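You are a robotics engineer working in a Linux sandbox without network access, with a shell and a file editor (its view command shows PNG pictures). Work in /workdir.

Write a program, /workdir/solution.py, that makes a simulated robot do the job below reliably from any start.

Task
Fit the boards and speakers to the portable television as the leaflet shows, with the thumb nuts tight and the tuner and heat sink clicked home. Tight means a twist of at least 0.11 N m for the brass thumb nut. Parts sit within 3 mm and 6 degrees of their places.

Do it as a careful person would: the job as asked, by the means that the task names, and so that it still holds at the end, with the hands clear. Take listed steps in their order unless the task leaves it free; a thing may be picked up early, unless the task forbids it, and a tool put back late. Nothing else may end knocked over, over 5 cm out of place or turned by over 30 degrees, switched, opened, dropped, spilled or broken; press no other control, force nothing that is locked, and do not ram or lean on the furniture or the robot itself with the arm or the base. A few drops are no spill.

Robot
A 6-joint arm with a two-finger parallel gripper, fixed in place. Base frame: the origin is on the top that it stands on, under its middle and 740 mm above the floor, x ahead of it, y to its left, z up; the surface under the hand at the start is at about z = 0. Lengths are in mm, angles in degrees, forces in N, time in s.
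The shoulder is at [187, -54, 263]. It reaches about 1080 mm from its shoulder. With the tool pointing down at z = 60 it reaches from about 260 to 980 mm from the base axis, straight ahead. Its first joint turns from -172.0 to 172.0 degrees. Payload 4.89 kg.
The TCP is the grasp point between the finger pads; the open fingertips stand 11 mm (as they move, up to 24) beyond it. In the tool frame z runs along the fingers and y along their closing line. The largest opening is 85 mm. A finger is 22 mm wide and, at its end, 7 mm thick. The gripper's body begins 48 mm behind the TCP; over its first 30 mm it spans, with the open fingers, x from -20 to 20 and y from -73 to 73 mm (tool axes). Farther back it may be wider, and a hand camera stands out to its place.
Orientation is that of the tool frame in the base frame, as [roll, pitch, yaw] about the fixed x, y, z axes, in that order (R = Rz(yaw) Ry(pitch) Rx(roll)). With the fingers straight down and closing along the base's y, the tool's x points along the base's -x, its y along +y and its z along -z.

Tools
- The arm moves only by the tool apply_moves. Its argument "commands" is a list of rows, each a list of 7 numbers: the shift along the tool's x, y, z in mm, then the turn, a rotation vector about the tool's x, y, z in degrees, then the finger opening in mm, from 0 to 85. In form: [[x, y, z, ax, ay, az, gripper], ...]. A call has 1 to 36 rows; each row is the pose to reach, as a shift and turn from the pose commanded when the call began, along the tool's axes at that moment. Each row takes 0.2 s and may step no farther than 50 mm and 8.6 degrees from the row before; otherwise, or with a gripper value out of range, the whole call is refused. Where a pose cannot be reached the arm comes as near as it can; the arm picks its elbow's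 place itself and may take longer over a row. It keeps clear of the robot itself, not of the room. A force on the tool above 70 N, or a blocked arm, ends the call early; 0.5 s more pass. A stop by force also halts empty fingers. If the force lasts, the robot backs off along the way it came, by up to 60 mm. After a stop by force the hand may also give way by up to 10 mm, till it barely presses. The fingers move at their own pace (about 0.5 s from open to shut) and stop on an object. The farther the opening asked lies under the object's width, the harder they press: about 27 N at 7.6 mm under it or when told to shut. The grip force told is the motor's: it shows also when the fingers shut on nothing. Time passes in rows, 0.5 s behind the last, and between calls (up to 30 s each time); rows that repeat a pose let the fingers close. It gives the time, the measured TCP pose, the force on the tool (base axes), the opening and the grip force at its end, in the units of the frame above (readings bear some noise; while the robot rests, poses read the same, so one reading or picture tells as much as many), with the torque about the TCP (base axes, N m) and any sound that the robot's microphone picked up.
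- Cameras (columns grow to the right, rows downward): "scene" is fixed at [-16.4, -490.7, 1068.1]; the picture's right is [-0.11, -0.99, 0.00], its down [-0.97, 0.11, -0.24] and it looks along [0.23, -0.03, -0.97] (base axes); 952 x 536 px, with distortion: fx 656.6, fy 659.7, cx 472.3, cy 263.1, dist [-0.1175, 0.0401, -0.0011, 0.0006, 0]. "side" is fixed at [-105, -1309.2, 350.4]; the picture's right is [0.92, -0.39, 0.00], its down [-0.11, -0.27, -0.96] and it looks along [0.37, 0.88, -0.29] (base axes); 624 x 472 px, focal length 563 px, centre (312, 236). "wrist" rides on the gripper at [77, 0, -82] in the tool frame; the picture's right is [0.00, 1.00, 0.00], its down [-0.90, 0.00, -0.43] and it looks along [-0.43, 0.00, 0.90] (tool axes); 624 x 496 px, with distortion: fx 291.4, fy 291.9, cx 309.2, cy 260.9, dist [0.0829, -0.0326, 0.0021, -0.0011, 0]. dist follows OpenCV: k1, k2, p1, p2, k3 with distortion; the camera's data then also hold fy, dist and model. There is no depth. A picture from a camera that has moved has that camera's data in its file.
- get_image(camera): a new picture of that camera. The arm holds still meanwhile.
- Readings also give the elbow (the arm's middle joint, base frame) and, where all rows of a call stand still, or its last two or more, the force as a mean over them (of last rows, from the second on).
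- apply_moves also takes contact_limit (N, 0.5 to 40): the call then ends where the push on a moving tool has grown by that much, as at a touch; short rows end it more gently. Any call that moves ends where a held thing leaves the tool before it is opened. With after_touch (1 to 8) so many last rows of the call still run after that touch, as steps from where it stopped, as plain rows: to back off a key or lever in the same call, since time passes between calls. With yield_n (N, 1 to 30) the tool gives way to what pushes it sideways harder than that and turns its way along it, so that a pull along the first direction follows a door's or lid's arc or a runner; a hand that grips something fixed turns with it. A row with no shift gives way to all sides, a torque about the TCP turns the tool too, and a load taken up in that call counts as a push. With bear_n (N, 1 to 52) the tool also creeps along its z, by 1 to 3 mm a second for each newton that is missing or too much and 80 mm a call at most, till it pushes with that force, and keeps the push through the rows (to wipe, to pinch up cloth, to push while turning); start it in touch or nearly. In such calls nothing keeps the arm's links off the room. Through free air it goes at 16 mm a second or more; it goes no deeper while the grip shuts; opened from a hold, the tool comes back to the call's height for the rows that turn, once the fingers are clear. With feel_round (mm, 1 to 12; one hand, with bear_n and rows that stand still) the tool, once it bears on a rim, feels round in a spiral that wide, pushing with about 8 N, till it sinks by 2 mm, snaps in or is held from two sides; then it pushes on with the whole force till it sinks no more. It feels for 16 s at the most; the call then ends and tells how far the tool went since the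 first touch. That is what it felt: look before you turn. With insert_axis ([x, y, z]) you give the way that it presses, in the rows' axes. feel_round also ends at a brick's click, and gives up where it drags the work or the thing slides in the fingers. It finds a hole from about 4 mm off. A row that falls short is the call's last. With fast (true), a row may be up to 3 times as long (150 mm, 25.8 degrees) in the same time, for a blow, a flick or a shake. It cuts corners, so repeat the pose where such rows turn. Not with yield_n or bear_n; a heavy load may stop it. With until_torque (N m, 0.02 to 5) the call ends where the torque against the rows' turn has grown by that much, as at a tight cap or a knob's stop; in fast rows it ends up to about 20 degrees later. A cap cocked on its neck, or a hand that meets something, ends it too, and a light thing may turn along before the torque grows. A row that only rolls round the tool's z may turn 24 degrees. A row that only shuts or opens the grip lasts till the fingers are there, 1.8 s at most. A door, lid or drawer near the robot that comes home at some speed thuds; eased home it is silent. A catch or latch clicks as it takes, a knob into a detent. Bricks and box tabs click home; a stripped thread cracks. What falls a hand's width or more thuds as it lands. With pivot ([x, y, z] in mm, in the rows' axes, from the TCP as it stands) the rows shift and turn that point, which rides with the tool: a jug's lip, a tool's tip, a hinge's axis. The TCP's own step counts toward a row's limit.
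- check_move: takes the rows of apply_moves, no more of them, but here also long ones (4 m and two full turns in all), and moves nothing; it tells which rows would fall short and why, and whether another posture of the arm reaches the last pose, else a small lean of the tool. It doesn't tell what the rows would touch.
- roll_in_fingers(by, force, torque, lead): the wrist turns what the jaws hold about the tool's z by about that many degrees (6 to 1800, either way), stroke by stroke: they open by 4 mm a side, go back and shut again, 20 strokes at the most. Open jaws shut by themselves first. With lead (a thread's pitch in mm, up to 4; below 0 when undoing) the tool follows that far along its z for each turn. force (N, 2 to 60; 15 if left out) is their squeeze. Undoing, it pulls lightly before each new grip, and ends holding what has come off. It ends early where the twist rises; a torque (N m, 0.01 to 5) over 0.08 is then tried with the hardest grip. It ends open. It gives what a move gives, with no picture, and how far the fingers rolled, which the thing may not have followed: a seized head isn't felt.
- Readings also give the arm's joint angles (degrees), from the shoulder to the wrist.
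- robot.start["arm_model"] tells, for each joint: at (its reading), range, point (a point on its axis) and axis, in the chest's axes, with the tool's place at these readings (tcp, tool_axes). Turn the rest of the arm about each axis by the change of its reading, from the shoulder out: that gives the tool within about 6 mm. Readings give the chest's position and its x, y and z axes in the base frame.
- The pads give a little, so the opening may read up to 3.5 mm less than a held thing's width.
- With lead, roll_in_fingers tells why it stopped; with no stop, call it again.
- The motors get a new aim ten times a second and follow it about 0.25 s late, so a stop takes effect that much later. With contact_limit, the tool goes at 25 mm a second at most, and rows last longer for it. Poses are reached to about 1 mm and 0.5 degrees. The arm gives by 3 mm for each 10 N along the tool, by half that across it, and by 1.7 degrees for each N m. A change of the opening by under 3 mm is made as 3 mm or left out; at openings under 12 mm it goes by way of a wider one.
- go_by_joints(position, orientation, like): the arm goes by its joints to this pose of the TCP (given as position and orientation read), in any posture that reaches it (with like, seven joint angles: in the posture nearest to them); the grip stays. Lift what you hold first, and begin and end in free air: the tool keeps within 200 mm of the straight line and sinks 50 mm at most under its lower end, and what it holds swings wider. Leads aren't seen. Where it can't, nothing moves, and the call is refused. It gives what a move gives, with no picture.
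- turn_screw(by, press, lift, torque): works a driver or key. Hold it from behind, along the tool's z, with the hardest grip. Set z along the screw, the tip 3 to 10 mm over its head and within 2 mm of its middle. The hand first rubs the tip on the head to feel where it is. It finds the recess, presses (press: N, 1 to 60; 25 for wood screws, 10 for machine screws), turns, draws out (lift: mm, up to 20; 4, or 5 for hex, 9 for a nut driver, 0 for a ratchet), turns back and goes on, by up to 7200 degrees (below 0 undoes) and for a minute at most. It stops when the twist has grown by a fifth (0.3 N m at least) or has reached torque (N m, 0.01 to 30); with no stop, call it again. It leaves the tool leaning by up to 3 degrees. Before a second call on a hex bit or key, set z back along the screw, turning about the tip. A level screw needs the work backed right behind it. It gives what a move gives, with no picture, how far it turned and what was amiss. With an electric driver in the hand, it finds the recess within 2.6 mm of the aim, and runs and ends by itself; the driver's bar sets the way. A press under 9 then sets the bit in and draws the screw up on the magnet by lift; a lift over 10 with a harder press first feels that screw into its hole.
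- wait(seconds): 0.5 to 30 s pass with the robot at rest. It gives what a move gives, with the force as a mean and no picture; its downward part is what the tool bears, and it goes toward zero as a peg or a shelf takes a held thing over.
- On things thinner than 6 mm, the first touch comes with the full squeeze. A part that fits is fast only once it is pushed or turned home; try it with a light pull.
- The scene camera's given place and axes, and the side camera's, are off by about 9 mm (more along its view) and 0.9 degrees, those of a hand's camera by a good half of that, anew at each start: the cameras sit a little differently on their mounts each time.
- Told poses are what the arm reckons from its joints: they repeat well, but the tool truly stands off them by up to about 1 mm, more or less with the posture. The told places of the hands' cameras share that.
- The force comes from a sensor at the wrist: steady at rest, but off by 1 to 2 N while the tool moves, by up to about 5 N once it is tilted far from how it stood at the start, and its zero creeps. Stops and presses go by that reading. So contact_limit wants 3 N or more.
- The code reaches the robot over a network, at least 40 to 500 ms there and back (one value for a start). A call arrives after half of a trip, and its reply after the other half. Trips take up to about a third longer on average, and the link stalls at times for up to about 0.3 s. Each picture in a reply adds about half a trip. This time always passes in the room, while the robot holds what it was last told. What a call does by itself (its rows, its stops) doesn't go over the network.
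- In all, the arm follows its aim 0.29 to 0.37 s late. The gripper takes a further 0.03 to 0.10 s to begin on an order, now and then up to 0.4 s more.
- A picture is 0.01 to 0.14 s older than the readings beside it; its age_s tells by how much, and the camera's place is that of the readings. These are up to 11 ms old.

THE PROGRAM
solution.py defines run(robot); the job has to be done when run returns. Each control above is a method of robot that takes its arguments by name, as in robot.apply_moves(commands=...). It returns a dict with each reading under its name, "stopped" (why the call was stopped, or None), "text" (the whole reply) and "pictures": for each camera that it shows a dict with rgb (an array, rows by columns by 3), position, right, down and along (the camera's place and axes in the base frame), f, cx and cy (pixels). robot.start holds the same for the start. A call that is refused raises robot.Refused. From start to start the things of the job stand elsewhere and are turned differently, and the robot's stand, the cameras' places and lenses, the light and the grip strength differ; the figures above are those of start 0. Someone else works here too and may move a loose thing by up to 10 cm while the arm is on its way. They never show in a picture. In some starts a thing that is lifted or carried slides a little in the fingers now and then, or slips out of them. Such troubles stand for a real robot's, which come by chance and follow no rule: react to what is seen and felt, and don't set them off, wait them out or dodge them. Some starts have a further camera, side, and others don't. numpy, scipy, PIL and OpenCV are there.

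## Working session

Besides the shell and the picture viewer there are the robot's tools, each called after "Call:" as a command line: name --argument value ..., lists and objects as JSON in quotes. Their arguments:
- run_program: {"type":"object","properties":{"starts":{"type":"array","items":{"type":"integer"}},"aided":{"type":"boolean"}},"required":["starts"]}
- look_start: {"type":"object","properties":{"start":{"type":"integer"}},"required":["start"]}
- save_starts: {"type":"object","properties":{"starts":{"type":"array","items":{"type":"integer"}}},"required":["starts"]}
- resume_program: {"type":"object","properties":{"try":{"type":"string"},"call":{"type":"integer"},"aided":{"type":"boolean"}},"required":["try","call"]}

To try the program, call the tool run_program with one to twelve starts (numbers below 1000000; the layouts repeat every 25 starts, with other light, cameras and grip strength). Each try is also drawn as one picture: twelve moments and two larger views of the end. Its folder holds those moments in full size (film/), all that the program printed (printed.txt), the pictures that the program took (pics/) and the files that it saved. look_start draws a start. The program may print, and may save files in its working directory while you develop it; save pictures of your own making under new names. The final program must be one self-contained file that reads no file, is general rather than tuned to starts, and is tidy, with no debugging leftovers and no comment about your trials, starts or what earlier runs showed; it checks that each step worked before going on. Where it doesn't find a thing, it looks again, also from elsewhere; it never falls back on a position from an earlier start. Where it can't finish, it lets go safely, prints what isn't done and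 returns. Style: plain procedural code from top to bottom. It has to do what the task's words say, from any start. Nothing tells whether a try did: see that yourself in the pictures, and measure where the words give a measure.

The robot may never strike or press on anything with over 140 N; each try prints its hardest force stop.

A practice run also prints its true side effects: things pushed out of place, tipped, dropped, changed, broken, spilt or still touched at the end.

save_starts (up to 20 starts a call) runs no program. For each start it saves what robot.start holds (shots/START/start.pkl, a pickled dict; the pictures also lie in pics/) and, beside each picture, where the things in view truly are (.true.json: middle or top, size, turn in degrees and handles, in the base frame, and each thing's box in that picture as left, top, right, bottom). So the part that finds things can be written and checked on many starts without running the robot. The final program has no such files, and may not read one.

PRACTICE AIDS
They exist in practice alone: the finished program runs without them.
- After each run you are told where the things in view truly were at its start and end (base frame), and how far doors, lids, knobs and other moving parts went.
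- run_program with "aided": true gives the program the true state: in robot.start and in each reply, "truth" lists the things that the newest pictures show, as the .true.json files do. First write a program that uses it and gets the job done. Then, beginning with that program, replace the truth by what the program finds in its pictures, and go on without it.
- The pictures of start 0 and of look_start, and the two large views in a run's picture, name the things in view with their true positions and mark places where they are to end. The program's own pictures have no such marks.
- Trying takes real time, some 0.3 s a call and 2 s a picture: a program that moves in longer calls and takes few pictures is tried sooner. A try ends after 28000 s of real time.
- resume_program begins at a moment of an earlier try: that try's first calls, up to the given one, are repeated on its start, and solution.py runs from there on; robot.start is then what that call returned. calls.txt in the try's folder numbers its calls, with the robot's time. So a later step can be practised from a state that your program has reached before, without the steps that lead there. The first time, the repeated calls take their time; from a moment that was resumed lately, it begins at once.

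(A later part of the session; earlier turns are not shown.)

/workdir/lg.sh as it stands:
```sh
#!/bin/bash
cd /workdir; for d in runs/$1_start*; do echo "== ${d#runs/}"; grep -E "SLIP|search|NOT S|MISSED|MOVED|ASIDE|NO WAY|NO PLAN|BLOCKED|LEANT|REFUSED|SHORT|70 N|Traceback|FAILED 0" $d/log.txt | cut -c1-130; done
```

Call:
run_program --starts '[375,376,379,380,381,383,384,385,386,387,388,399]' --aided false

```text
start 375: the program ran to its end; ended at 2239 s after 648 calls; force stops 0; side effects: none; picture: runs/029_start375/film.png
truly, at the start (base frame, mm): white spacer middle [198.0, -813.0, 6.0], turned -177.0 degrees; blue bush middle [41.0, -798.0, 5.0], turned 176.0 degrees; white spacer middle [145.0, -792.0, 6.0], turned -52.0 degrees; blue bush middle [64.0, -655.0, 5.0], turned -121.0 degrees; white spacer middle [173.0, -682.0, 6.0], turned -92.0 degrees; blue bush middle [73.0, -570.0, 5.0], turned 80.0 degrees; white spacer middle [104.0, -631.0, 6.0], turned -170.0 degrees; blue bush middle [108.0, -876.0, 5.0], turned -144.0 degrees; slim speaker middle [411.0, -191.0, 12.0], turned 164.0 degrees; slim speaker middle [316.0, -737.0, 12.0], turned 166.0 degrees; brown supply board middle [232.0, -180.0, 28.0], turned 0.0 degrees; green signal board middle [232.0, -90.0, 23.0], turned 0.0 degrees; brass thumb nut middle [324.0, -799.0, 7.0], turned -24.0 degrees; brass thumb nut middle [280.0, -801.0, 7.0], turned -101.0 degrees; brass thumb nut middle [239.0, -671.0, 7.0], turned -133.0 degrees; brass thumb nut middle [383.0, -846.0, 7.0], turned -92.0 degrees
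truly, at the end (base frame, mm): white spacer middle [265.0, -578.0, 40.0], turned 169.0 degrees; blue bush middle [41.0, -798.0, 5.0], turned 176.0 degrees; white spacer middle [265.0, -403.0, 40.0], turned -82.0 degrees; blue bush middle [64.0, -655.0, 5.0], turned -121.0 degrees; white spacer middle [338.0, -478.0, 40.0], turned -90.0 degrees; blue bush middle [73.0, -570.0, 5.0], turned 80.0 degrees; white spacer middle [337.0, -302.0, 40.0], turned -141.0 degrees; blue bush middle [108.0, -876.0, 5.0], turned -144.0 degrees; slim speaker middle [411.0, -191.0, 12.0], turned 164.0 degrees; slim speaker middle [316.0, -737.0, 12.0], turned 166.0 degrees; brown supply board middle [337.0, -390.0, 58.0], turned -90.0 degrees; green signal board middle [266.0, -490.0, 53.0], turned -90.0 degrees; brass thumb nut middle [337.0, -478.0, 54.0], turned -5.0 degrees; brass thumb nut middle [265.0, -402.0, 54.0], turned -40.0 degrees; brass thumb nut middle [337.0, -302.0, 54.0], turned -92.0 degrees; brass thumb nut middle [265.0, -578.0, 55.0], turned -51.0 degrees
Not fitted: tuner, heat sink, blue bush, blue bush, blue bush, blue bush, slim speaker, slim speaker

start 376: the program ran to its end; ended at 1702 s after 535 calls; force stops 0; side effects: none; picture: runs/029_start376/film.png
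truly, at the start (base frame, mm): white spacer middle [439.0, -286.0, 6.0], turned 89.0 degrees; blue bush middle [627.0, -261.0, 5.0], turned -102.0 degrees; white spacer middle [763.0, -471.0, 6.0], turned 19.0 degrees; blue bush middle [442.0, -346.0, 5.0], turned -175.0 degrees; white spacer middle [660.0, -295.0, 6.0], turned 11.0 degrees; blue bush middle [636.0, -503.0, 5.0], turned -163.0 degrees; white spacer middle [486.0, -305.0, 6.0], turned -39.0 degrees; blue bush middle [574.0, -290.0, 5.0], turned -131.0 degrees; slim speaker middle [372.0, 327.0, 12.0], turned -61.0 degrees; slim speaker middle [792.0, -183.0, 12.0], turned -44.0 degrees; brown supply board middle [291.0, 107.0, 28.0], turned 45.0 degrees; green signal board middle [228.0, 171.0, 23.0], turned 45.0 degrees; brass thumb nut middle [848.0, -81.0, 7.0], turned 82.0 degrees; brass thumb nut middle [695.0, -241.0, 7.0], turned 95.0 degrees; brass thumb nut middle [636.0, -208.0, 7.0], turned -78.0 degrees; brass thumb nut middle [689.0, -172.0, 7.0], turned 131.0 degrees
truly, at the end (base frame, mm): white spacer middle [472.0, -26.0, 40.0], turned 98.0 degrees; blue bush middle [473.0, -135.0, 39.0], turned -96.0 degrees; white spacer middle [596.0, -151.0, 40.0], turned 3.0 degrees; blue bush middle [345.0, -8.0, 39.0], turned -171.0 degrees; white spacer middle [577.0, -29.0, 40.0], turned 40.0 degrees; blue bush middle [544.0, -206.0, 39.0], turned -148.0 degrees; white spacer middle [452.0, 96.0, 40.0], turned -41.0 degrees; blue bush middle [417.0, -78.0, 39.0], turned -119.0 degrees; slim speaker middle [381.0, -43.0, 47.0], turned -45.0 degrees; slim speaker middle [508.0, -170.0, 47.0], turned -45.0 degrees; brown supply board middle [514.0, 33.0, 58.0], turned -45.0 degrees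; green signal board middle [534.0, -89.0, 53.0], turned -45.0 degrees; brass thumb nut middle [596.0, -151.0, 54.0], turned 9.0 degrees; brass thumb nut middle [472.0, -26.0, 54.0], turned 42.0 degrees; brass thumb nut middle [452.0, 95.0, 55.0], turned -25.0 degrees; brass thumb nut middle [576.0, -29.0, 55.0], turned 126.0 degrees
All parts are fitted.

start 379: the program ran to its end; ended at 1502 s after 527 calls; force stops 0; side effects: none; picture: runs/029_start379/film.png
truly, at the start (base frame, mm): white spacer middle [91.0, -418.0, 6.0], turned -118.0 degrees; blue bush middle [71.0, -454.0, 5.0], turned -103.0 degrees; white spacer middle [28.0, -401.0, 6.0], turned -133.0 degrees; blue bush middle [181.0, -530.0, 5.0], turned 159.0 degrees; white spacer middle [56.0, -540.0, 6.0], turned -57.0 degrees; blue bush middle [154.0, -653.0, 5.0], turned -10.0 degrees; white spacer middle [71.0, -635.0, 6.0], turned 166.0 degrees; blue bush middle [12.0, -490.0, 5.0], turned 19.0 degrees; slim speaker middle [390.0, 122.0, 12.0], turned 14.0 degrees; slim speaker middle [408.0, -572.0, 12.0], turned -47.0 degrees; brown supply board middle [232.0, -30.0, 28.0], turned 0.0 degrees; green signal board middle [238.0, 144.0, 16.0], turned -120.0 degrees; brass thumb nut middle [246.0, -689.0, 7.0], turned -34.0 degrees; brass thumb nut middle [411.0, -357.0, 7.0], turned -76.0 degrees; brass thumb nut middle [312.0, -594.0, 7.0], turned -4.0 degrees; brass thumb nut middle [364.0, -663.0, 7.0], turned -122.0 degrees
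truly, at the end (base frame, mm): white spacer middle [337.0, -152.0, 40.0], turned -115.0 degrees; blue bush middle [189.0, -150.0, 39.0], turned -100.0 degrees; white spacer middle [337.0, -328.0, 40.0], turned -132.0 degrees; blue bush middle [189.0, -250.0, 39.0], turned 129.0 degrees; white spacer middle [265.0, -252.0, 40.0], turned -57.0 degrees; blue bush middle [189.0, -430.0, 39.0], turned 23.0 degrees; white spacer middle [265.0, -428.0, 40.0], turned -177.0 degrees; blue bush middle [189.0, -330.0, 39.0], turned 34.0 degrees; slim speaker middle [189.0, -200.0, 47.0], turned -90.0 degrees; slim speaker middle [189.0, -381.0, 47.0], turned -90.0 degrees; brown supply board middle [337.0, -240.0, 58.0], turned -90.0 degrees; green signal board middle [265.0, -340.0, 53.0], turned -90.0 degrees; brass thumb nut middle [265.0, -428.0, 55.0], turned -7.0 degrees; brass thumb nut middle [337.0, -152.0, 54.0], turned -103.0 degrees; brass thumb nut middle [337.0, -328.0, 54.0], turned 21.0 degrees; brass thumb nut middle [265.0, -252.0, 54.0], turned -70.0 degrees
All parts are fitted.

start 380: the program ran to its end; ended at 1670 s after 556 calls; force stops 0; side effects: none; picture: runs/029_start380/film.png
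truly, at the start (base frame, mm): white spacer middle [220.0, -546.0, 6.0], turned -103.0 degrees; blue bush middle [73.0, -500.0, 5.0], turned -24.0 degrees; white spacer middle [145.0, -686.0, 6.0], turned -79.0 degrees; blue bush middle [184.0, -742.0, 5.0], turned 50.0 degrees; white spacer middle [202.0, -636.0, 6.0], turned -39.0 degrees; blue bush middle [108.0, -722.0, 5.0], turned -93.0 degrees; white spacer middle [170.0, -578.0, 6.0], turned 166.0 degrees; blue bush middle [155.0, -613.0, 5.0], turned 147.0 degrees; slim speaker middle [402.0, 144.0, 12.0], turned 123.0 degrees; slim speaker middle [304.0, -588.0, 12.0], turned -88.0 degrees; brown supply board middle [232.0, -30.0, 28.0], turned 0.0 degrees; green signal board middle [284.0, 120.0, 20.0], turned 73.0 degrees; brass thumb nut middle [254.0, -633.0, 7.0], turned 85.0 degrees; brass thumb nut middle [254.0, -512.0, 7.0], turned 174.0 degrees; brass thumb nut middle [350.0, -585.0, 7.0], turned 13.0 degrees; brass thumb nut middle [376.0, -700.0, 7.0], turned -143.0 degrees
truly, at the end (base frame, mm): white spacer middle [337.0, -152.0, 40.0], turned -100.0 degrees; blue bush middle [189.0, -150.0, 39.0], turned -43.0 degrees; white spacer middle [265.0, -428.0, 40.0], turned -80.0 degrees; blue bush middle [189.0, -430.0, 39.0], turned 50.0 degrees; white spacer middle [265.0, -252.0, 40.0], turned -55.0 degrees; blue bush middle [189.0, -330.0, 39.0], turned -35.0 degrees; white spacer middle [338.0, -328.0, 40.0], turned -161.0 degrees; blue bush middle [189.0, -250.0, 39.0], turned 115.0 degrees; slim speaker middle [189.0, -200.0, 47.0], turned 90.0 degrees; slim speaker middle [189.0, -380.0, 47.0], turned -90.0 degrees; brown supply board middle [337.0, -241.0, 58.0], turned -90.0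 degrees; green signal board middle [265.0, -340.0, 53.0], turned -90.0 degrees; brass thumb nut middle [265.0, -252.0, 54.0], turned 124.0 degrees; brass thumb nut middle [337.0, -152.0, 54.0], turned -153.0 degrees; brass thumb nut middle [337.0, -328.0, 54.0], turned 27.0 degrees; brass thumb nut middle [265.0, -428.0, 54.0], turned -141.0 degrees
All parts are fitted.

start 381: the program ran to its end; ended at 64 s after 30 calls; force stops 0; side effects: none; picture: runs/029_start381/film.png
truly, at the start (base frame, mm): white spacer middle [259.0, -815.0, 6.0], turned 58.0 degrees; blue bush middle [139.0, -557.0, 5.0], turned 76.0 degrees; white spacer middle [98.0, -592.0, 6.0], turned -72.0 degrees; blue bush middle [104.0, -775.0, 5.0], turned -103.0 degrees; white spacer middle [247.0, -657.0, 6.0], turned 15.0 degrees; blue bush middle [97.0, -628.0, 5.0], turned -60.0 degrees; white spacer middle [236.0, -615.0, 6.0], turned 133.0 degrees; blue bush middle [266.0, -693.0, 5.0], turned 119.0 degrees; slim speaker middle [422.0, 56.0, 12.0], turned -139.0 degrees; slim speaker middle [399.0, -678.0, 12.0], turned -108.0 degrees; brown supply board middle [282.0, -130.0, 28.0], turned 0.0 degrees; green signal board middle [282.0, -40.0, 23.0], turned 0.0 degrees; brass thumb nut middle [405.0, -776.0, 7.0], turned -57.0 degrees; brass thumb nut middle [315.0, -842.0, 7.0], turned -151.0 degrees; brass thumb nut middle [479.0, -652.0, 7.0], turned -25.0 degrees; brass thumb nut middle [506.0, -695.0, 7.0], turned 44.0 degrees
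truly, at the end (base frame, mm): white spacer middle [259.0, -815.0, 6.0], turned 58.0 degrees; blue bush middle [139.0, -557.0, 5.0], turned 76.0 degrees; white spacer middle [98.0, -592.0, 6.0], turned -72.0 degrees; blue bush middle [104.0, -775.0, 5.0], turned -103.0 degrees; white spacer middle [247.0, -657.0, 6.0], turned 15.0 degrees; blue bush middle [97.0, -628.0, 5.0], turned -60.0 degrees; white spacer middle [236.0, -615.0, 6.0], turned 133.0 degrees; blue bush middle [266.0, -693.0, 5.0], turned 119.0 degrees; slim speaker middle [422.0, 56.0, 12.0], turned -139.0 degrees; slim speaker middle [399.0, -678.0, 12.0], turned -108.0 degrees; brown supply board middle [282.0, -130.0, 28.0], turned 0.0 degrees; green signal board middle [282.0, -40.0, 23.0], turned 0.0 degrees; brass thumb nut middle [405.0, -776.0, 7.0], turned -57.0 degrees; brass thumb nut middle [315.0, -842.0, 7.0], turned -151.0 degrees; brass thumb nut middle [479.0, -652.0, 7.0], turned -25.0 degrees; brass thumb nut middle [506.0, -695.0, 7.0], turned 44.0 degrees
The television was not found.
Not fitted: white spacer, white spacer, white spacer, white spacer, brown supply board, green signal board, brass thumb nut, brass thumb nut, brass thumb nut, brass thumb nut, tuner, heat sink, blue bush, blue bush, blue bush, blue bush, slim speaker, slim speaker

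start 383: the program ran to its end; ended at 1564 s after 524 calls; force stops 0; side effects: none; picture: runs/029_start383/film.png
truly, at the start (base frame, mm): white spacer middle [151.0, -747.0, 6.0], turned -40.0 degrees; blue bush middle [36.0, -544.0, 5.0], turned 113.0 degrees; white spacer middle [229.0, -804.0, 6.0], turned -154.0 degrees; blue bush middle [98.0, -541.0, 5.0], turned -144.0 degrees; white spacer middle [31.0, -590.0, 6.0], turned 94.0 degrees; blue bush middle [185.0, -692.0, 5.0], turned 33.0 degrees; white spacer middle [97.0, -587.0, 6.0], turned -176.0 degrees; blue bush middle [44.0, -726.0, 5.0], turned 79.0 degrees; slim speaker middle [390.0, -82.0, 12.0], turned 93.0 degrees; slim speaker middle [462.0, -723.0, 12.0], turned 169.0 degrees; brown supply board middle [232.0, -180.0, 28.0], turned 0.0 degrees; green signal board middle [232.0, -90.0, 23.0], turned 0.0 degrees; brass thumb nut middle [367.0, -715.0, 7.0], turned -76.0 degrees; brass thumb nut middle [331.0, -822.0, 7.0], turned 159.0 degrees; brass thumb nut middle [318.0, -686.0, 7.0], turned -16.0 degrees; brass thumb nut middle [317.0, -740.0, 7.0], turned -145.0 degrees
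truly, at the end (base frame, mm): white spacer middle [337.0, -478.0, 40.0], turned 5.0 degrees; blue bush middle [189.0, -400.0, 39.0], turned 125.0 degrees; white spacer middle [265.0, -578.0, 40.0], turned -168.0 degrees; blue bush middle [189.0, -300.0, 39.0], turned -163.0 degrees; white spacer middle [266.0, -402.0, 40.0], turned 93.0 degrees; blue bush middle [189.0, -480.0, 39.0], turned 3.0 degrees; white spacer middle [337.0, -302.0, 40.0], turned -118.0 degrees; blue bush middle [189.0, -580.0, 39.0], turned 80.0 degrees; slim speaker middle [189.0, -351.0, 47.0], turned 90.0 degrees; slim speaker middle [190.0, -531.0, 47.0], turned 90.0 degrees; brown supply board middle [337.0, -391.0, 58.0], turned -90.0 degrees; green signal board middle [265.0, -490.0, 53.0], turned -90.0 degrees; brass thumb nut middle [337.0, -478.0, 54.0], turned -67.0 degrees; brass thumb nut middle [265.0, -578.0, 54.0], turned 75.0 degrees; brass thumb nut middle [337.0, -302.0, 54.0], turned 30.0 degrees; brass thumb nut middle [265.0, -402.0, 54.0], turned -121.0 degrees
All parts are fitted.

start 384: the program ran to its end; ended at 1536 s after 519 calls; force stops 0; side effects: none; picture: runs/029_start384/film.png
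truly, at the start (base frame, mm): white spacer middle [182.0, -669.0, 6.0], turned -74.0 degrees; blue bush middle [228.0, -677.0, 5.0], turned 60.0 degrees; white spacer middle [138.0, -708.0, 6.0], turned 121.0 degrees; blue bush middle [90.0, -732.0, 5.0], turned 21.0 degrees; white spacer middle [127.0, -592.0, 6.0], turned 117.0 degrees; blue bush middle [166.0, -836.0, 5.0], turned -41.0 degrees; white spacer middle [217.0, -843.0, 6.0], turned 67.0 degrees; blue bush middle [210.0, -724.0, 5.0], turned 92.0 degrees; slim speaker middle [510.0, -29.0, 12.0], turned 135.0 degrees; slim speaker middle [423.0, -717.0, 12.0], turned -86.0 degrees; brown supply board middle [282.0, -180.0, 28.0], turned 0.0 degrees; green signal board middle [296.0, -6.0, 10.0], turned -83.0 degrees; brass thumb nut middle [315.0, -663.0, 7.0], turned -129.0 degrees; brass thumb nut middle [363.0, -809.0, 7.0], turned 134.0 degrees; brass thumb nut middle [285.0, -720.0, 7.0], turned -150.0 degrees; brass thumb nut middle [367.0, -659.0, 7.0], turned 1.0 degrees
truly, at the end (base frame, mm): white spacer middle [387.0, -478.0, 40.0], turned -44.0 degrees; blue bush middle [239.0, -300.0, 39.0], turned 106.0 degrees; white spacer middle [316.0, -402.0, 40.0], turned 164.0 degrees; blue bush middle [239.0, -480.0, 39.0], turned 65.0 degrees; white spacer middle [387.0, -302.0, 40.0], turned 176.0 degrees; blue bush middle [239.0, -580.0, 39.0], turned 5.0 degrees; white spacer middle [314.0, -578.0, 40.0], turned 111.0 degrees; blue bush middle [239.0, -400.0, 39.0], turned 45.0 degrees; slim speaker middle [240.0, -531.0, 47.0], turned 90.0 degrees; slim speaker middle [239.0, -350.0, 47.0], turned 90.0 degrees; brown supply board middle [386.0, -391.0, 58.0], turned -90.0 degrees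; green signal board middle [315.0, -491.0, 53.0], turned -90.0 degrees; brass thumb nut middle [387.0, -478.0, 54.0], turned -154.0 degrees; brass thumb nut middle [315.0, -578.0, 54.0], turned 14.0 degrees; brass thumb nut middle [315.0, -402.0, 54.0], turned -104.0 degrees; brass thumb nut middle [387.0, -302.0, 54.0], turned 29.0 degrees
All parts are fitted.

start 385: the program ran to its end; ended at 1532 s after 531 calls; force stops 0; side effects: none; picture: runs/029_start385/film.png
truly, at the start (base frame, mm): white spacer middle [242.0, -815.0, 6.0], turned 139.0 degrees; blue bush middle [238.0, -746.0, 5.0], turned 82.0 degrees; white spacer middle [79.0, -616.0, 6.0], turned 138.0 degrees; blue bush middle [256.0, -689.0, 5.0], turned -180.0 degrees; white spacer middle [146.0, -840.0, 6.0], turned -138.0 degrees; blue bush middle [170.0, -745.0, 5.0], turned 167.0 degrees; white spacer middle [171.0, -664.0, 6.0], turned -71.0 degrees; blue bush middle [146.0, -565.0, 5.0], turned -52.0 degrees; slim speaker middle [465.0, -114.0, 12.0], turned -62.0 degrees; slim speaker middle [491.0, -719.0, 12.0], turned 144.0 degrees; brown supply board middle [282.0, -180.0, 28.0], turned 0.0 degrees; green signal board middle [307.0, 5.0, 10.0], turned -112.0 degrees; brass thumb nut middle [461.0, -531.0, 7.0], turned -176.0 degrees; brass thumb nut middle [304.0, -716.0, 7.0], turned 144.0 degrees; brass thumb nut middle [309.0, -868.0, 7.0], turned -48.0 degrees; brass thumb nut middle [360.0, -825.0, 7.0], turned 147.0 degrees
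truly, at the end (base frame, mm): blue bush middle [239.0, -480.0, 39.0], turned 37.0 degrees; white spacer middle [387.0, -478.0, 40.0], turned -176.0 degrees; blue bush middle [239.0, -400.0, 39.0], turned -134.0 degrees; white spacer middle [315.0, -578.0, 40.0], turned -154.0 degrees; blue bush middle [239.0, -580.0, 39.0], turned -165.0 degrees; white spacer middle [388.0, -302.0, 40.0], turned -56.0 degrees; blue bush middle [239.0, -300.0, 39.0], turned -10.0 degrees; slim speaker middle [239.0, -350.0, 47.0], turned -90.0 degrees; slim speaker middle [239.0, -530.0, 47.0], turned 90.0 degrees; brown supply board middle [387.0, -390.0, 58.0], turned -90.0 degrees; green signal board middle [316.0, -490.0, 53.0], turned -90.0 degrees; brass thumb nut middle [387.0, -302.0, 54.0], turned 130.0 degrees; brass thumb nut middle [387.0, -478.0, 54.0], turned 160.0 degrees; brass thumb nut middle [315.0, -578.0, 54.0], turned -130.0 degrees; brass thumb nut middle [315.0, -402.0, 54.0], turned -17.0 degrees; silver tuner middle [303.0, -460.0, 56.0], turned -90.0 degrees
All parts are fitted.

start 386: the program ran to its end; ended at 1676 s after 552 calls; force stops 0; side effects: none; picture: runs/029_start386/film.png
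truly, at the start (base frame, mm): white spacer middle [505.0, -156.0, 6.0], turned -113.0 degrees; blue bush middle [493.0, -110.0, 5.0], turned 20.0 degrees; white spacer middle [227.0, -41.0, 6.0], turned -33.0 degrees; blue bush middle [372.0, -213.0, 5.0], turned -104.0 degrees; white spacer middle [418.0, -44.0, 6.0], turned -120.0 degrees; blue bush middle [292.0, -212.0, 5.0], turned 173.0 degrees; white spacer middle [318.0, -118.0, 6.0], turned 146.0 degrees; blue bush middle [376.0, -247.0, 5.0], turned -178.0 degrees; slim speaker middle [1013.0, -428.0, 12.0], turned 25.0 degrees; slim speaker middle [286.0, -464.0, 12.0], turned 87.0 degrees; brown supply board middle [870.0, -282.0, 28.0], turned -90.0 degrees; green signal board middle [1020.0, -281.0, 11.0], turned 178.0 degrees; brass thumb nut middle [395.0, -348.0, 7.0], turned 64.0 degrees; brass thumb nut middle [343.0, -498.0, 7.0], turned 43.0 degrees; brass thumb nut middle [201.0, -301.0, 7.0], turned 175.0 degrees; brass thumb nut middle [304.0, -559.0, 7.0], turned 98.0 degrees
truly, at the end (base frame, mm): white spacer middle [747.0, -387.0, 40.0], turned -84.0 degrees; blue bush middle [750.0, -239.0, 39.0], turned 17.0 degrees; blue bush middle [570.0, -239.0, 39.0], turned -61.0 degrees; white spacer middle [648.0, -315.0, 40.0], turned -107.0 degrees; slim speaker middle [700.0, -239.0, 47.0], turned 0.0 degrees; slim speaker middle [520.0, -239.0, 47.0], turned 180.0 degrees; brown supply board middle [660.0, -387.0, 58.0], turned -180.0 degrees; green signal board middle [560.0, -315.0, 53.0], turned -180.0 degrees; brass thumb nut middle [748.0, -387.0, 54.0], turned 102.0 degrees; brass thumb nut middle [572.0, -387.0, 54.0], turned 68.0 degrees; brass thumb nut middle [472.0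, -315.0, 54.0], turned 163.0 degrees; brass thumb nut middle [648.0, -315.0, 54.0], turned 93.0 degrees; silver tuner middle [590.0, -302.0, 56.0], turned -180.0 degrees; black heat sink middle [529.0, -309.0, 57.0], turned -180.0 degrees; television leaflet middle [592.0, -568.0, 133.0], turned 178.0 degrees
All parts are fitted.

start 387: the program ran to its end; ended at 1668 s after 533 calls; force stops 0; side effects: none; picture: runs/029_start387/film.png
truly, at the start (base frame, mm): white spacer middle [516.0, -119.0, 6.0], turned 106.0 degrees; blue bush middle [300.0, -264.0, 5.0], turned 167.0 degrees; white spacer middle [441.0, -75.0, 6.0], turned 141.0 degrees; blue bush middle [608.0, -65.0, 5.0], turned 162.0 degrees; white spacer middle [604.0, -139.0, 6.0], turned 79.0 degrees; blue bush middle [529.0, -78.0, 5.0], turned 72.0 degrees; white spacer middle [483.0, -248.0, 6.0], turned 26.0 degrees; blue bush middle [469.0, -141.0, 5.0], turned -161.0 degrees; slim speaker middle [993.0, -448.0, 12.0], turned -144.0 degrees; slim speaker middle [405.0, -432.0, 12.0], turned 176.0 degrees; brown supply board middle [970.0, -282.0, 28.0], turned -90.0 degrees; green signal board middle [1060.0, -282.0, 23.0], turned -90.0 degrees; brass thumb nut middle [330.0, -326.0, 7.0], turned 118.0 degrees; brass thumb nut middle [438.0, -498.0, 7.0], turned -15.0 degrees; brass thumb nut middle [314.0, -371.0, 7.0], turned 128.0 degrees; brass thumb nut middle [376.0, -365.0, 7.0], turned -115.0 degrees
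truly, at the end (base frame, mm): white spacer middle [749.0, -315.0, 40.0], turned 76.0 degrees; blue bush middle [570.0, -239.0, 39.0], turned -131.0 degrees; white spacer middle [572.0, -316.0, 40.0], turned 141.0 degrees; blue bush middle [850.0, -239.0, 39.0], turned 100.0 degrees; white spacer middle [848.0, -388.0, 40.0], turned 109.0 degrees; blue bush middle [750.0, -239.0, 39.0], turned 101.0 degrees; blue bush middle [670.0, -239.0, 39.0], turned 169.0 degrees; slim speaker middle [800.0, -239.0, 47.0], turned -180.0 degrees; slim speaker middle [620.0, -239.0, 47.0], turned 180.0 degrees; brown supply board middle [760.0, -387.0, 58.0], turned -180.0 degrees; green signal board middle [661.0, -314.0, 53.0], turned -180.0 degrees; brass thumb nut middle [748.0, -315.0, 54.0], turned 70.0 degrees; brass thumb nut middle [848.0, -387.0, 54.0], turned -65.0 degrees; brass thumb nut middle [572.0, -315.0, 54.0], turned 145.0 degrees; brass thumb nut middle [672.0, -387.0, 54.0], turned -162.0 degrees; silver tuner middle [691.0, -301.0, 56.0], turned -180.0 degrees
All parts are fitted.

start 388: the program ran to its end; ended at 1601 s after 516 calls; force stops 0; side effects: none; picture: runs/029_start388/film.png
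truly, at the start (base frame, mm): white spacer middle [232.0, -695.0, 6.0], turned -140.0 degrees; blue bush middle [171.0, -765.0, 5.0], turned 5.0 degrees; white spacer middle [112.0, -557.0, 6.0], turned 162.0 degrees; blue bush middle [79.0, -750.0, 5.0], turned 172.0 degrees; white spacer middle [152.0, -681.0, 6.0], turned 1.0 degrees; blue bush middle [204.0, -818.0, 5.0], turned 119.0 degrees; white spacer middle [118.0, -892.0, 6.0], turned 175.0 degrees; blue bush middle [122.0, -720.0, 5.0], turned 78.0 degrees; slim speaker middle [578.0, -133.0, 12.0], turned -66.0 degrees; slim speaker middle [397.0, -753.0, 12.0], turned 7.0 degrees; brown supply board middle [282.0, -180.0, 28.0], turned 0.0 degrees; green signal board middle [326.0, -18.0, 16.0], turned -15.0 degrees; brass thumb nut middle [353.0, -677.0, 7.0], turned -42.0 degrees; brass thumb nut middle [307.0, -861.0, 7.0], turned 119.0 degrees; brass thumb nut middle [290.0, -905.0, 7.0], turned -12.0 degrees; brass thumb nut middle [440.0, -697.0, 7.0], turned -72.0 degrees
truly, at the end (base frame, mm): white spacer middle [387.0, -478.0, 40.0], turned -140.0 degrees; blue bush middle [239.0, -400.0, 39.0], turned 22.0 degrees; white spacer middle [388.0, -301.0, 40.0], turned 178.0 degrees; blue bush middle [239.0, -480.0, 39.0], turned 138.0 degrees; white spacer middle [315.0, -402.0, 40.0], turned 1.0 degrees; blue bush middle [239.0, -580.0, 39.0], turned 146.0 degrees; white spacer middle [315.0, -578.0, 40.0], turned -140.0 degrees; blue bush middle [239.0, -300.0, 39.0], turned 36.0 degrees; slim speaker middle [239.0, -350.0, 47.0], turned -90.0 degrees; slim speaker middle [239.0, -530.0, 47.0], turned 90.0 degrees; brown supply board middle [387.0, -390.0, 58.0], turned -90.0 degrees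; green signal board middle [316.0, -490.0, 53.0], turned -90.0 degrees; brass thumb nut middle [387.0, -302.0, 54.0], turned 13.0 degrees; brass thumb nut middle [315.0, -402.0, 55.0], turned -168.0 degrees; brass thumb nut middle [315.0, -578.0, 54.0], turned -97.0 degrees; brass thumb nut middle [387.0, -478.0, 55.0], turned -60.0 degrees
All parts are fitted.

start 399: the program ran to its end; ended at 1625 s after 531 calls; force stops 0; side effects: none; picture: runs/029_start399/film.png
truly, at the start (base frame, mm): white spacer middle [257.0, -688.0, 6.0], turned 159.0 degrees; blue bush middle [146.0, -637.0, 5.0], turned -73.0 degrees; white spacer middle [197.0, -780.0, 6.0], turned 39.0 degrees; blue bush middle [71.0, -706.0, 5.0], turned -156.0 degrees; white spacer middle [230.0, -847.0, 6.0], turned 0.0 degrees; blue bush middle [189.0, -733.0, 5.0], turned -37.0 degrees; white spacer middle [269.0, -778.0, 6.0], turned 12.0 degrees; blue bush middle [169.0, -872.0, 5.0], turned 156.0 degrees; slim speaker middle [515.0, -113.0, 12.0], turned 104.0 degrees; slim speaker middle [444.0, -746.0, 12.0], turned -93.0 degrees; brown supply board middle [282.0, -180.0, 28.0], turned 0.0 degrees; green signal board middle [297.0, -6.0, 17.0], turned -48.0 degrees; brass thumb nut middle [458.0, -453.0, 7.0], turned -7.0 degrees; brass thumb nut middle [328.0, -752.0, 7.0], turned -116.0 degrees; brass thumb nut middle [364.0, -833.0, 7.0], turned 167.0 degrees; brass thumb nut middle [367.0, -687.0, 7.0], turned 138.0 degrees
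truly, at the end (base frame, mm): white spacer middle [387.0, -302.0, 40.0], turned 160.0 degrees; blue bush middle [239.0, -300.0, 39.0], turned -12.0 degrees; white spacer middle [315.0, -402.0, 40.0], turned 26.0 degrees; blue bush middle [239.0, -480.0, 39.0], turned -108.0 degrees; white spacer middle [315.0, -578.0, 40.0], turned -34.0 degrees; blue bush middle [239.0, -400.0, 39.0], turned 5.0 degrees; white spacer middle [388.0, -478.0, 40.0], turned -4.0 degrees; blue bush middle [239.0, -580.0, 39.0], turned 112.0 degrees; slim speaker middle [239.0, -350.0, 47.0], turned 90.0 degrees; slim speaker middle [240.0, -531.0, 47.0], turned -90.0 degrees; brown supply board middle [387.0, -391.0, 58.0], turned -90.0 degrees; green signal board middle [315.0, -490.0, 53.0], turned -90.0 degrees; brass thumb nut middle [387.0, -302.0, 55.0], turned -12.0 degrees; brass thumb nut middle [315.0, -402.0, 54.0], turned -107.0 degrees; brass thumb nut middle [315.0, -578.0, 54.0], turned -148.0 degrees; brass thumb nut middle [387.0, -478.0, 54.0], turned 97.0 degrees
All parts are fitted.
```

```bash
cd /workdir; ls; ./lg.sh 029 | head -100; wc -l src/*; cat runs/029_start381/log.txt | head -60
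```

```text
bak
dev
final.sh
lg.sh
mk.sh
pics
rs.sh
runs
shots
solution.py
src
start0
== 029_start375
[183 417] BLOCKED 12.4
[222 511] BLOCKED 11.78
[283 926] SLIP [ 280.3  -799.8   109.8    60.3   179.72]
[366 1392] SLIP [ 288.2  -546.5   117.7   164.5   179.86]
[372 1405] search tuner 0 1 199 []
[378 1422] search tuner 0 1 353 [(0.38, [313.0, -562.0, 42.0])]
[384 1437] NOT SEEN tuner
[390 1478] search tuner 0 1 199 []
[396 1495] search tuner 0 1 353 [(0.17, [313.0, -562.0, 42.0])]
[402 1513] search tuner 0 1 202 [(0.17, [313.0, -562.0, 42.0])]
[405 1520] search tuner 0 1 190 [(0.17, [313.0, -562.0, 42.0])]
[408 1530] search tuner 0 1 196 [(0.17, [313.0, -562.0, 42.0])]
[411 1539] search tuner 0 1 193 [(0.17, [313.0, -562.0, 42.0])]
[451 1641] NOT SEEN tuner
[454 1672] search tuner 0 1 199 []
[460 1688] search tuner 0 1 353 []
[466 1706] search tuner 0 1 202 []
[469 1715] search tuner 0 1 190 []
[472 1724] search tuner 0 1 196 []
[475 1733] search tuner 0 1 193 []
[511 1823] search tuner 0 1 199 []
[517 1840] search tuner 0 1 353 [(0.38, [312.0, -562.0, 42.0])]
[523 1855] NOT SEEN tuner
[529 1893] search tuner 0 1 199 []
[535 1910] search tuner 0 1 353 [(0.18, [312.0, -562.0, 42.0])]
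[541 1928] search tuner 0 1 202 [(0.18, [312.0, -562.0, 42.0])]
[544 1936] search tuner 0 1 190 [(0.18, [312.0, -562.0, 42.0])]
[547 1946] search tuner 0 1 196 [(0.18, [312.0, -562.0, 42.0])]
[550 1954] search tuner 0 1 193 [(0.18, [312.0, -562.0, 42.0])]
[590 2056] NOT SEEN tuner
[593 2088] search tuner 0 1 199 []
[599 2105] search tuner 0 1 353 []
[605 2123] search tuner 0 1 202 []
[608 2132] search tuner 0 1 190 []
[611 2142] search tuner 0 1 196 []
[614 2150] search tuner 0 1 193 []
== 029_start376
[47 114] MISSED
== 029_start379
[56 105] NOT SEATED
== 029_start380
[180 370] MISSED
[199 424] MISSED
== 029_start381
== 029_start383
[101 208] NOT SEATED
== 029_start384
[44 96] MOVED
== 029_start385
[271 802] MISSED
[413 1348] BLOCKED 16.35
== 029_start386
[138 274] SLIP [ 805.   -334.3   102.9    58.5   179.86]
[500 1539] PUT ASIDE [ 570.93 -117.19    2.38   -0.03    0.68] 0
== 029_start387
[69 156] MISSED
== 029_start388
[441 1466] BLOCKED 16.92
== 029_start399
[122 258] NOT SEATED
[128 266] NOT SEEN white spacer
[131 278] search white spacer 0 1 22 []
[134 285] search white spacer 0 1 103 [(0.79, [323.0, -574.0, 40.0])]
   61 src/a_base.py
  120 src/b_models.py
  222 src/c_fit.py
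  126 src/d_arm.py
  268 src/e_move.py
   98 src/f_find.py
  118 src/g_kinds.py
  181 src/h_see.py
   81 src/i_plan.py
  378 src/j_handle.py
   42 src/k_job.py
 1695 totalgrep: runs/029_start381/log.txt: No such file or directory
cat: runs/029_start381/log.txt: No such file or directory
```

```bash
cd /workdir; cat src/f_find.py; cat src/k_job.py
```

```text
# ---------------------------------------------------------------- the television and the hand camera's mount

TV_LOOK = make_look([oblong(340, 224)], PLATE, 5, range(0, 180, 2), [(0.35, 1.4), (-1.2, 0.1), (-2, 2)],
                    [oblong(6, 50, x) for x in (-178, 178)])


def find_tv():
    """Look round from high up till a picture shows the television. Returns whether it was found."""
    outward = state.tool[:2, 3] - SHOULDER[:2]
    inward = shift(*SHOULDER) @ turn(z=max(-95 - state.joints[0], 0)) @ shift(*-SHOULDER)
    go_straight(inward @ shift(*outward * min(560 / norm(outward) - 1, 0), max(430 - state.tool[2, 3], 0)) @ state.aim)
    first = np.degrees(np.arctan2(outward[1], outward[0]))
    for lean, pan in product((10, 30), sorted(range(-80, 101, 30), key=lambda pan: abs(pan - 0.6 * first))):
        if not travel(shift(*SHOULDER[:2]) @ turn(z=pan) @ shift(380, 0, 440) @ turn(y=-lean) @ DOWN, 1, 85):
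            continue
        view, fits = snap(), []
        for found, flip in product(spot(TV_LOOK, make_map(view, PLATE, 600, 2.5, state.room), 2), BOTH):
            places = [shift(*along_sight(view.eye[:3, 3], found.point, PLATE + z) - PLATE * UP) for z in (-10, 0, 10)]
            guesses = [place @ turn(z=found.yaw + flip + angle) for place in places for angle in (-2, 0, 2)]
            guess = scan(TV, guesses, [view], 20, 2.5)[0][1]
            fits.append(fit(TV, guess, [view], [5, 5, 8, 0.5, 0.5, 2], others=state.room))
        pose, support = best_of(fits)
        log("tv", pan, [round(s, 2) for p, s in fits])
        if support > 0.65:
            place_room(shift(*pose[:2, 3]) @ turn(z=heading(pose)))
            return True
    return False


def place_room(tv, leaflet=None):
    """Put the bench's fixtures round the television. Till the leaflet is measured, it gets a wide berth."""
    cards = [tv @ shift(x, 150) @ LEAN for x in (-70, 70)] if leaflet is None else [leaflet]
    state.tv = tv
    state.room = [(STAND, np.eye(4)), (TV, tv), (RACK, tv), (EQUIPMENT, tv), (CARD, tv @ shift(575, 170, 59) @ LEAN)]
    state.room += [(CARD, card) for card in cards] + [(CARD_FOOT, card @ inv(LEAN)) for card in cards]


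def fit_leaflet(view):
    guesses = [state.tv @ shift(x, 166) @ turn(z=yaw) @ LEAN for x in range(-125, 126, 50) for yaw in range(-9, 10, 3)]
    ranked = scan(CARD, guesses, [view], 24, 4)
    return best_of(fit(CARD, pose, [view], [5, 3, 2, 0.7, 1, 1], (6, 4, 3, 2)) for _, pose in ranked[:8])


def find_leaflet():
    """Measure where the leaflet stands, so that the hand may work close to it."""
    for x in (0, 150, -150):
        view = look_at(carry(state.tv, (x, 90, 0)), 450)
        leaflet, support = fit_leaflet(view) if view else (None, 0)
        log("leaflet", support)
        if support > 0.85:
            place_room(state.tv, leaflet)
            return


def calibrate():
    """Spin the camera over the television to find the television's pose and the camera's mount."""
    views, found = [], []
    over = shift(*state.tv[:2, 3], 175) @ DOWN
    over = over @ turn(z=-joints_for(over @ turn(z=1), 1)[5])
    for roll in np.array([135, 45, -45, -135]) * (1 if state.joints[5] > 0 else -1):
        if travel(over @ turn(z=roll), 1, 85):
            view = snap()
            guesses = [shift(0, 0, z) @ state.tv @ turn(z=a) for z in (-7, 0, 7) for a in (-2, 0, 2)]
            guess = scan(TV, guesses, [view], 27, 3)[0][1]
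            pose, support = fit(TV, guess, [view], [3, 3, 5, 0.4, 0.4, 1], (6, 4, 3, 2, 1.5))
            log("cal", rp(pose), support)
            if support > 0.4:
                views.append(view)
                found.append(pose)
    if len(views) < 3:
        return False
    rows = np.concatenate([np.c_[np.eye(3)[:, :2], -view.told[:3, :3]] for view in views])
    x, y, *offset = np.linalg.lstsq(rows, np.concatenate([pose[:3, 3] for pose in found]), rcond=None)[0]
    tv = shift(x, y) @ turn(z=heading(found[0]))

    def arrange(n):
        return tv @ shift(*n[:2]) @ turn(z=n[2]), [view.told @ shift(*offset) @ to_pose(n[3:]) for view in views]

    numbers, support = adjust(TV, views, arrange, [3, 3, 1, 4, 4, 4, 1, 1, 1], (5, 4, 3, 2, 1.5, 1.5))
    state.mount = shift(*offset) @ to_pose(numbers[3:])
    place_room(arrange(numbers)[0])
    plate = carry(state.tv, [(x, y, PLATE) for x in range(-90, 70, 10) for y in range(-90, 91, 10)])
    colours = np.concatenate([sample(view.log, project(view, plate[shown(view, plate)])[None])[0] for view in views])
    state.white = np.median(colours[:, [0, 2]] - colours[:, [1]], axis=0)
    log("calibrated", rp(state.tv), to_row(state.mount), support, state.white)
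    return support > 0.5


def begin(robot):
    state.sounds = []
    note(robot.start)
    state.robot, state.aim, state.grip, state.held = robot, state.tool, 85, None
    state.mount, state.white = np.eye(4), np.zeros(2)
    state.room, state.built, state.parts = [(STAND, np.eye(4))], [], []
    state.fumbled, state.last_known = set(), state.tool
    state.lens_place = carry(inv(state.tool), robot.start["pictures"]["wrist"]["position"])


# ---------------------------------------------------------------- the job

SIGNAL_BOARD = shift(50, -2, PLATE + 12)
STEPS = ([(KINDS.spacer, shift(*stud, PLATE)) for stud in STUDS]
         + [(KINDS.brown, shift(-50, 70, PLATE + 12)), (KINDS.green, SIGNAL_BOARD)]
         + [(KINDS.nut, shift(*stud, PLATE + 12 + THICK)) for stud in STUDS]
         + [(KINDS.tuner, SIGNAL_BOARD @ shift(-30, -8, THICK)), (KINDS.sink, SIGNAL_BOARD @ shift(31, -6, THICK))]
         + [(KINDS.bush, shift(*peg, PLATE)) for peg in PEGS]
         + [(KINDS.speaker, shift(x, -78, PLATE)) for x in (-90, 90)])


def get_bearings():
    """Find the television, the leaflet and the parts. Returns whether the television was found."""
    if not any(find_tv() and calibrate() for _ in range(2)):
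        return False
    find_leaflet()
    state.lookouts = list(survey(BENCH_SPOTS, 380))
    return True


def run(robot):
    begin(robot)
    left = list(STEPS)
    try:
        if get_bearings():
            watch_tv()
            while left:
                kind, place = left[0]
                if not fit_part(kind, state.tv @ place, sum(other is kind for other, _ in left)):
                    break
                left.pop(0)
                if kind.board:
                    state.lookouts = list(survey(BENCH_SPOTS, 380))
                watch_tv()
        else:
            print("The television was not found.")
    except robot.Refused as refusal:
        print("The robot refused a call:", refusal)
        if holding():
            lower_till_borne()
            let_go(state.held.release)
    print("Not fitted: " + ", ".join(kind.name for kind, _ in left) if left else "All parts are fitted.")
```

```bash
cd /workdir; ls runs | tail -30; ls runs/029_start381; cat runs/029_start381/printed.txt | head -50; cat runs/029_start381/calls.txt | cut -c1-200; cat src/a_base.py; cat src/m9* 2>/dev/null; cat mk.sh
```

```text
027_start340
027_start341
027_start342
027_start343
027_start344
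027_start345
028_start346
028_start347
028_start348
028_start349
028_start352
028_start353
028_start357
028_start360
028_start361
028_start362
028_start363
028_start364
029_start375
029_start376
029_start379
029_start380
029_start381
029_start383
029_start384
029_start385
029_start386
029_start387
029_start388
029_start399
calls.txt
film
film.png
pics
printed.txt
solution.py
truth.pkl
views.pkl
The television was not found.
Not fitted: white spacer, white spacer, white spacer, white spacer, brown supply board, green signal board, brass thumb nut, brass thumb nut, brass thumb nut, brass thumb nut, tuner, heat sink, blue bush, blue bush, blue bush, blue bush, slim speaker, slim speaker
1 1.1 s apply_moves
2 3.0 s apply_moves
3 5.2 s apply_moves
4 7.3 s apply_moves
5 9.3 s apply_moves
6 11.3 s apply_moves
7 13.3 s apply_moves
8 15.6 s apply_moves
9 18.2 s apply_moves
10 20.3 s apply_moves
11 22.3 s apply_moves
12 24.5 s apply_moves
13 26.5 s apply_moves
14 28.8 s apply_moves
15 31.4 s apply_moves
16 33.7 s apply_moves
17 35.2 s apply_moves
18 37.2 s apply_moves
19 39.2 s apply_moves
20 41.2 s apply_moves
21 43.3 s apply_moves
22 45.5 s apply_moves
23 47.8 s apply_moves
24 50.4 s apply_moves
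25 52.5 s apply_moves
26 54.9 s apply_moves
27 57.0 s apply_moves
28 59.1 s apply_moves
29 61.1 s apply_moves
30 63.7 s apply_moves
"""Fit the boards and speakers to the portable television.

Every thing is found by fitting the edges of a small solid model to the hand camera's pictures.
The same models keep the arm clear of the bench. Poses are 4 x 4 matrices; units are mm, degrees and N.
"""
from functools import cache, partial
from itertools import chain, islice, product
from types import SimpleNamespace as Bag

import cv2
import numpy as np
from numpy.linalg import inv, norm
from scipy.spatial.transform import Rotation

UP = np.array([0.0, 0.0, 1.0])
BOTH = (0, 180)
state = Bag()


# ---------------------------------------------------------------- poses

def shift(x=0.0, y=0.0, z=0.0):
    pose = np.eye(4)
    pose[:3, 3] = x, y, z
    return pose


def turn(x=0.0, y=0.0, z=0.0):
    pose = np.eye(4)
    pose[:3, :3] = cv2.Rodrigues(np.radians([float(x), float(y), float(z)]))[0]
    return pose


def to_pose(row):
    return shift(*row[:3]) @ turn(*row[3:6])


def to_row(pose):
    return np.r_[pose[:3, 3], Rotation.from_matrix(pose[:3, :3]).as_rotvec(degrees=True)]


def carry(pose, points):
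    return np.asarray(points, float) @ pose[:3, :3].T + pose[:3, 3]


def heading(pose):
    return np.degrees(np.arctan2(pose[1, 0], pose[0, 0]))


def tilt(pose):
    return np.degrees(np.arccos(np.clip(pose[2, 2], -1, 1)))


def apart(a, b):
    return norm(a[:2, 3] - b[:2, 3])


def blend(a, b, share):
    return a @ to_pose(share * to_row(inv(a) @ b))


#!/bin/bash
cd /workdir; cat src/[a-x]_*.py dev/wrap.py dev/$1.py > solution.py; python3 -m pyflakes solution.py 2>/dev/null; python3 -c "import solution"
```

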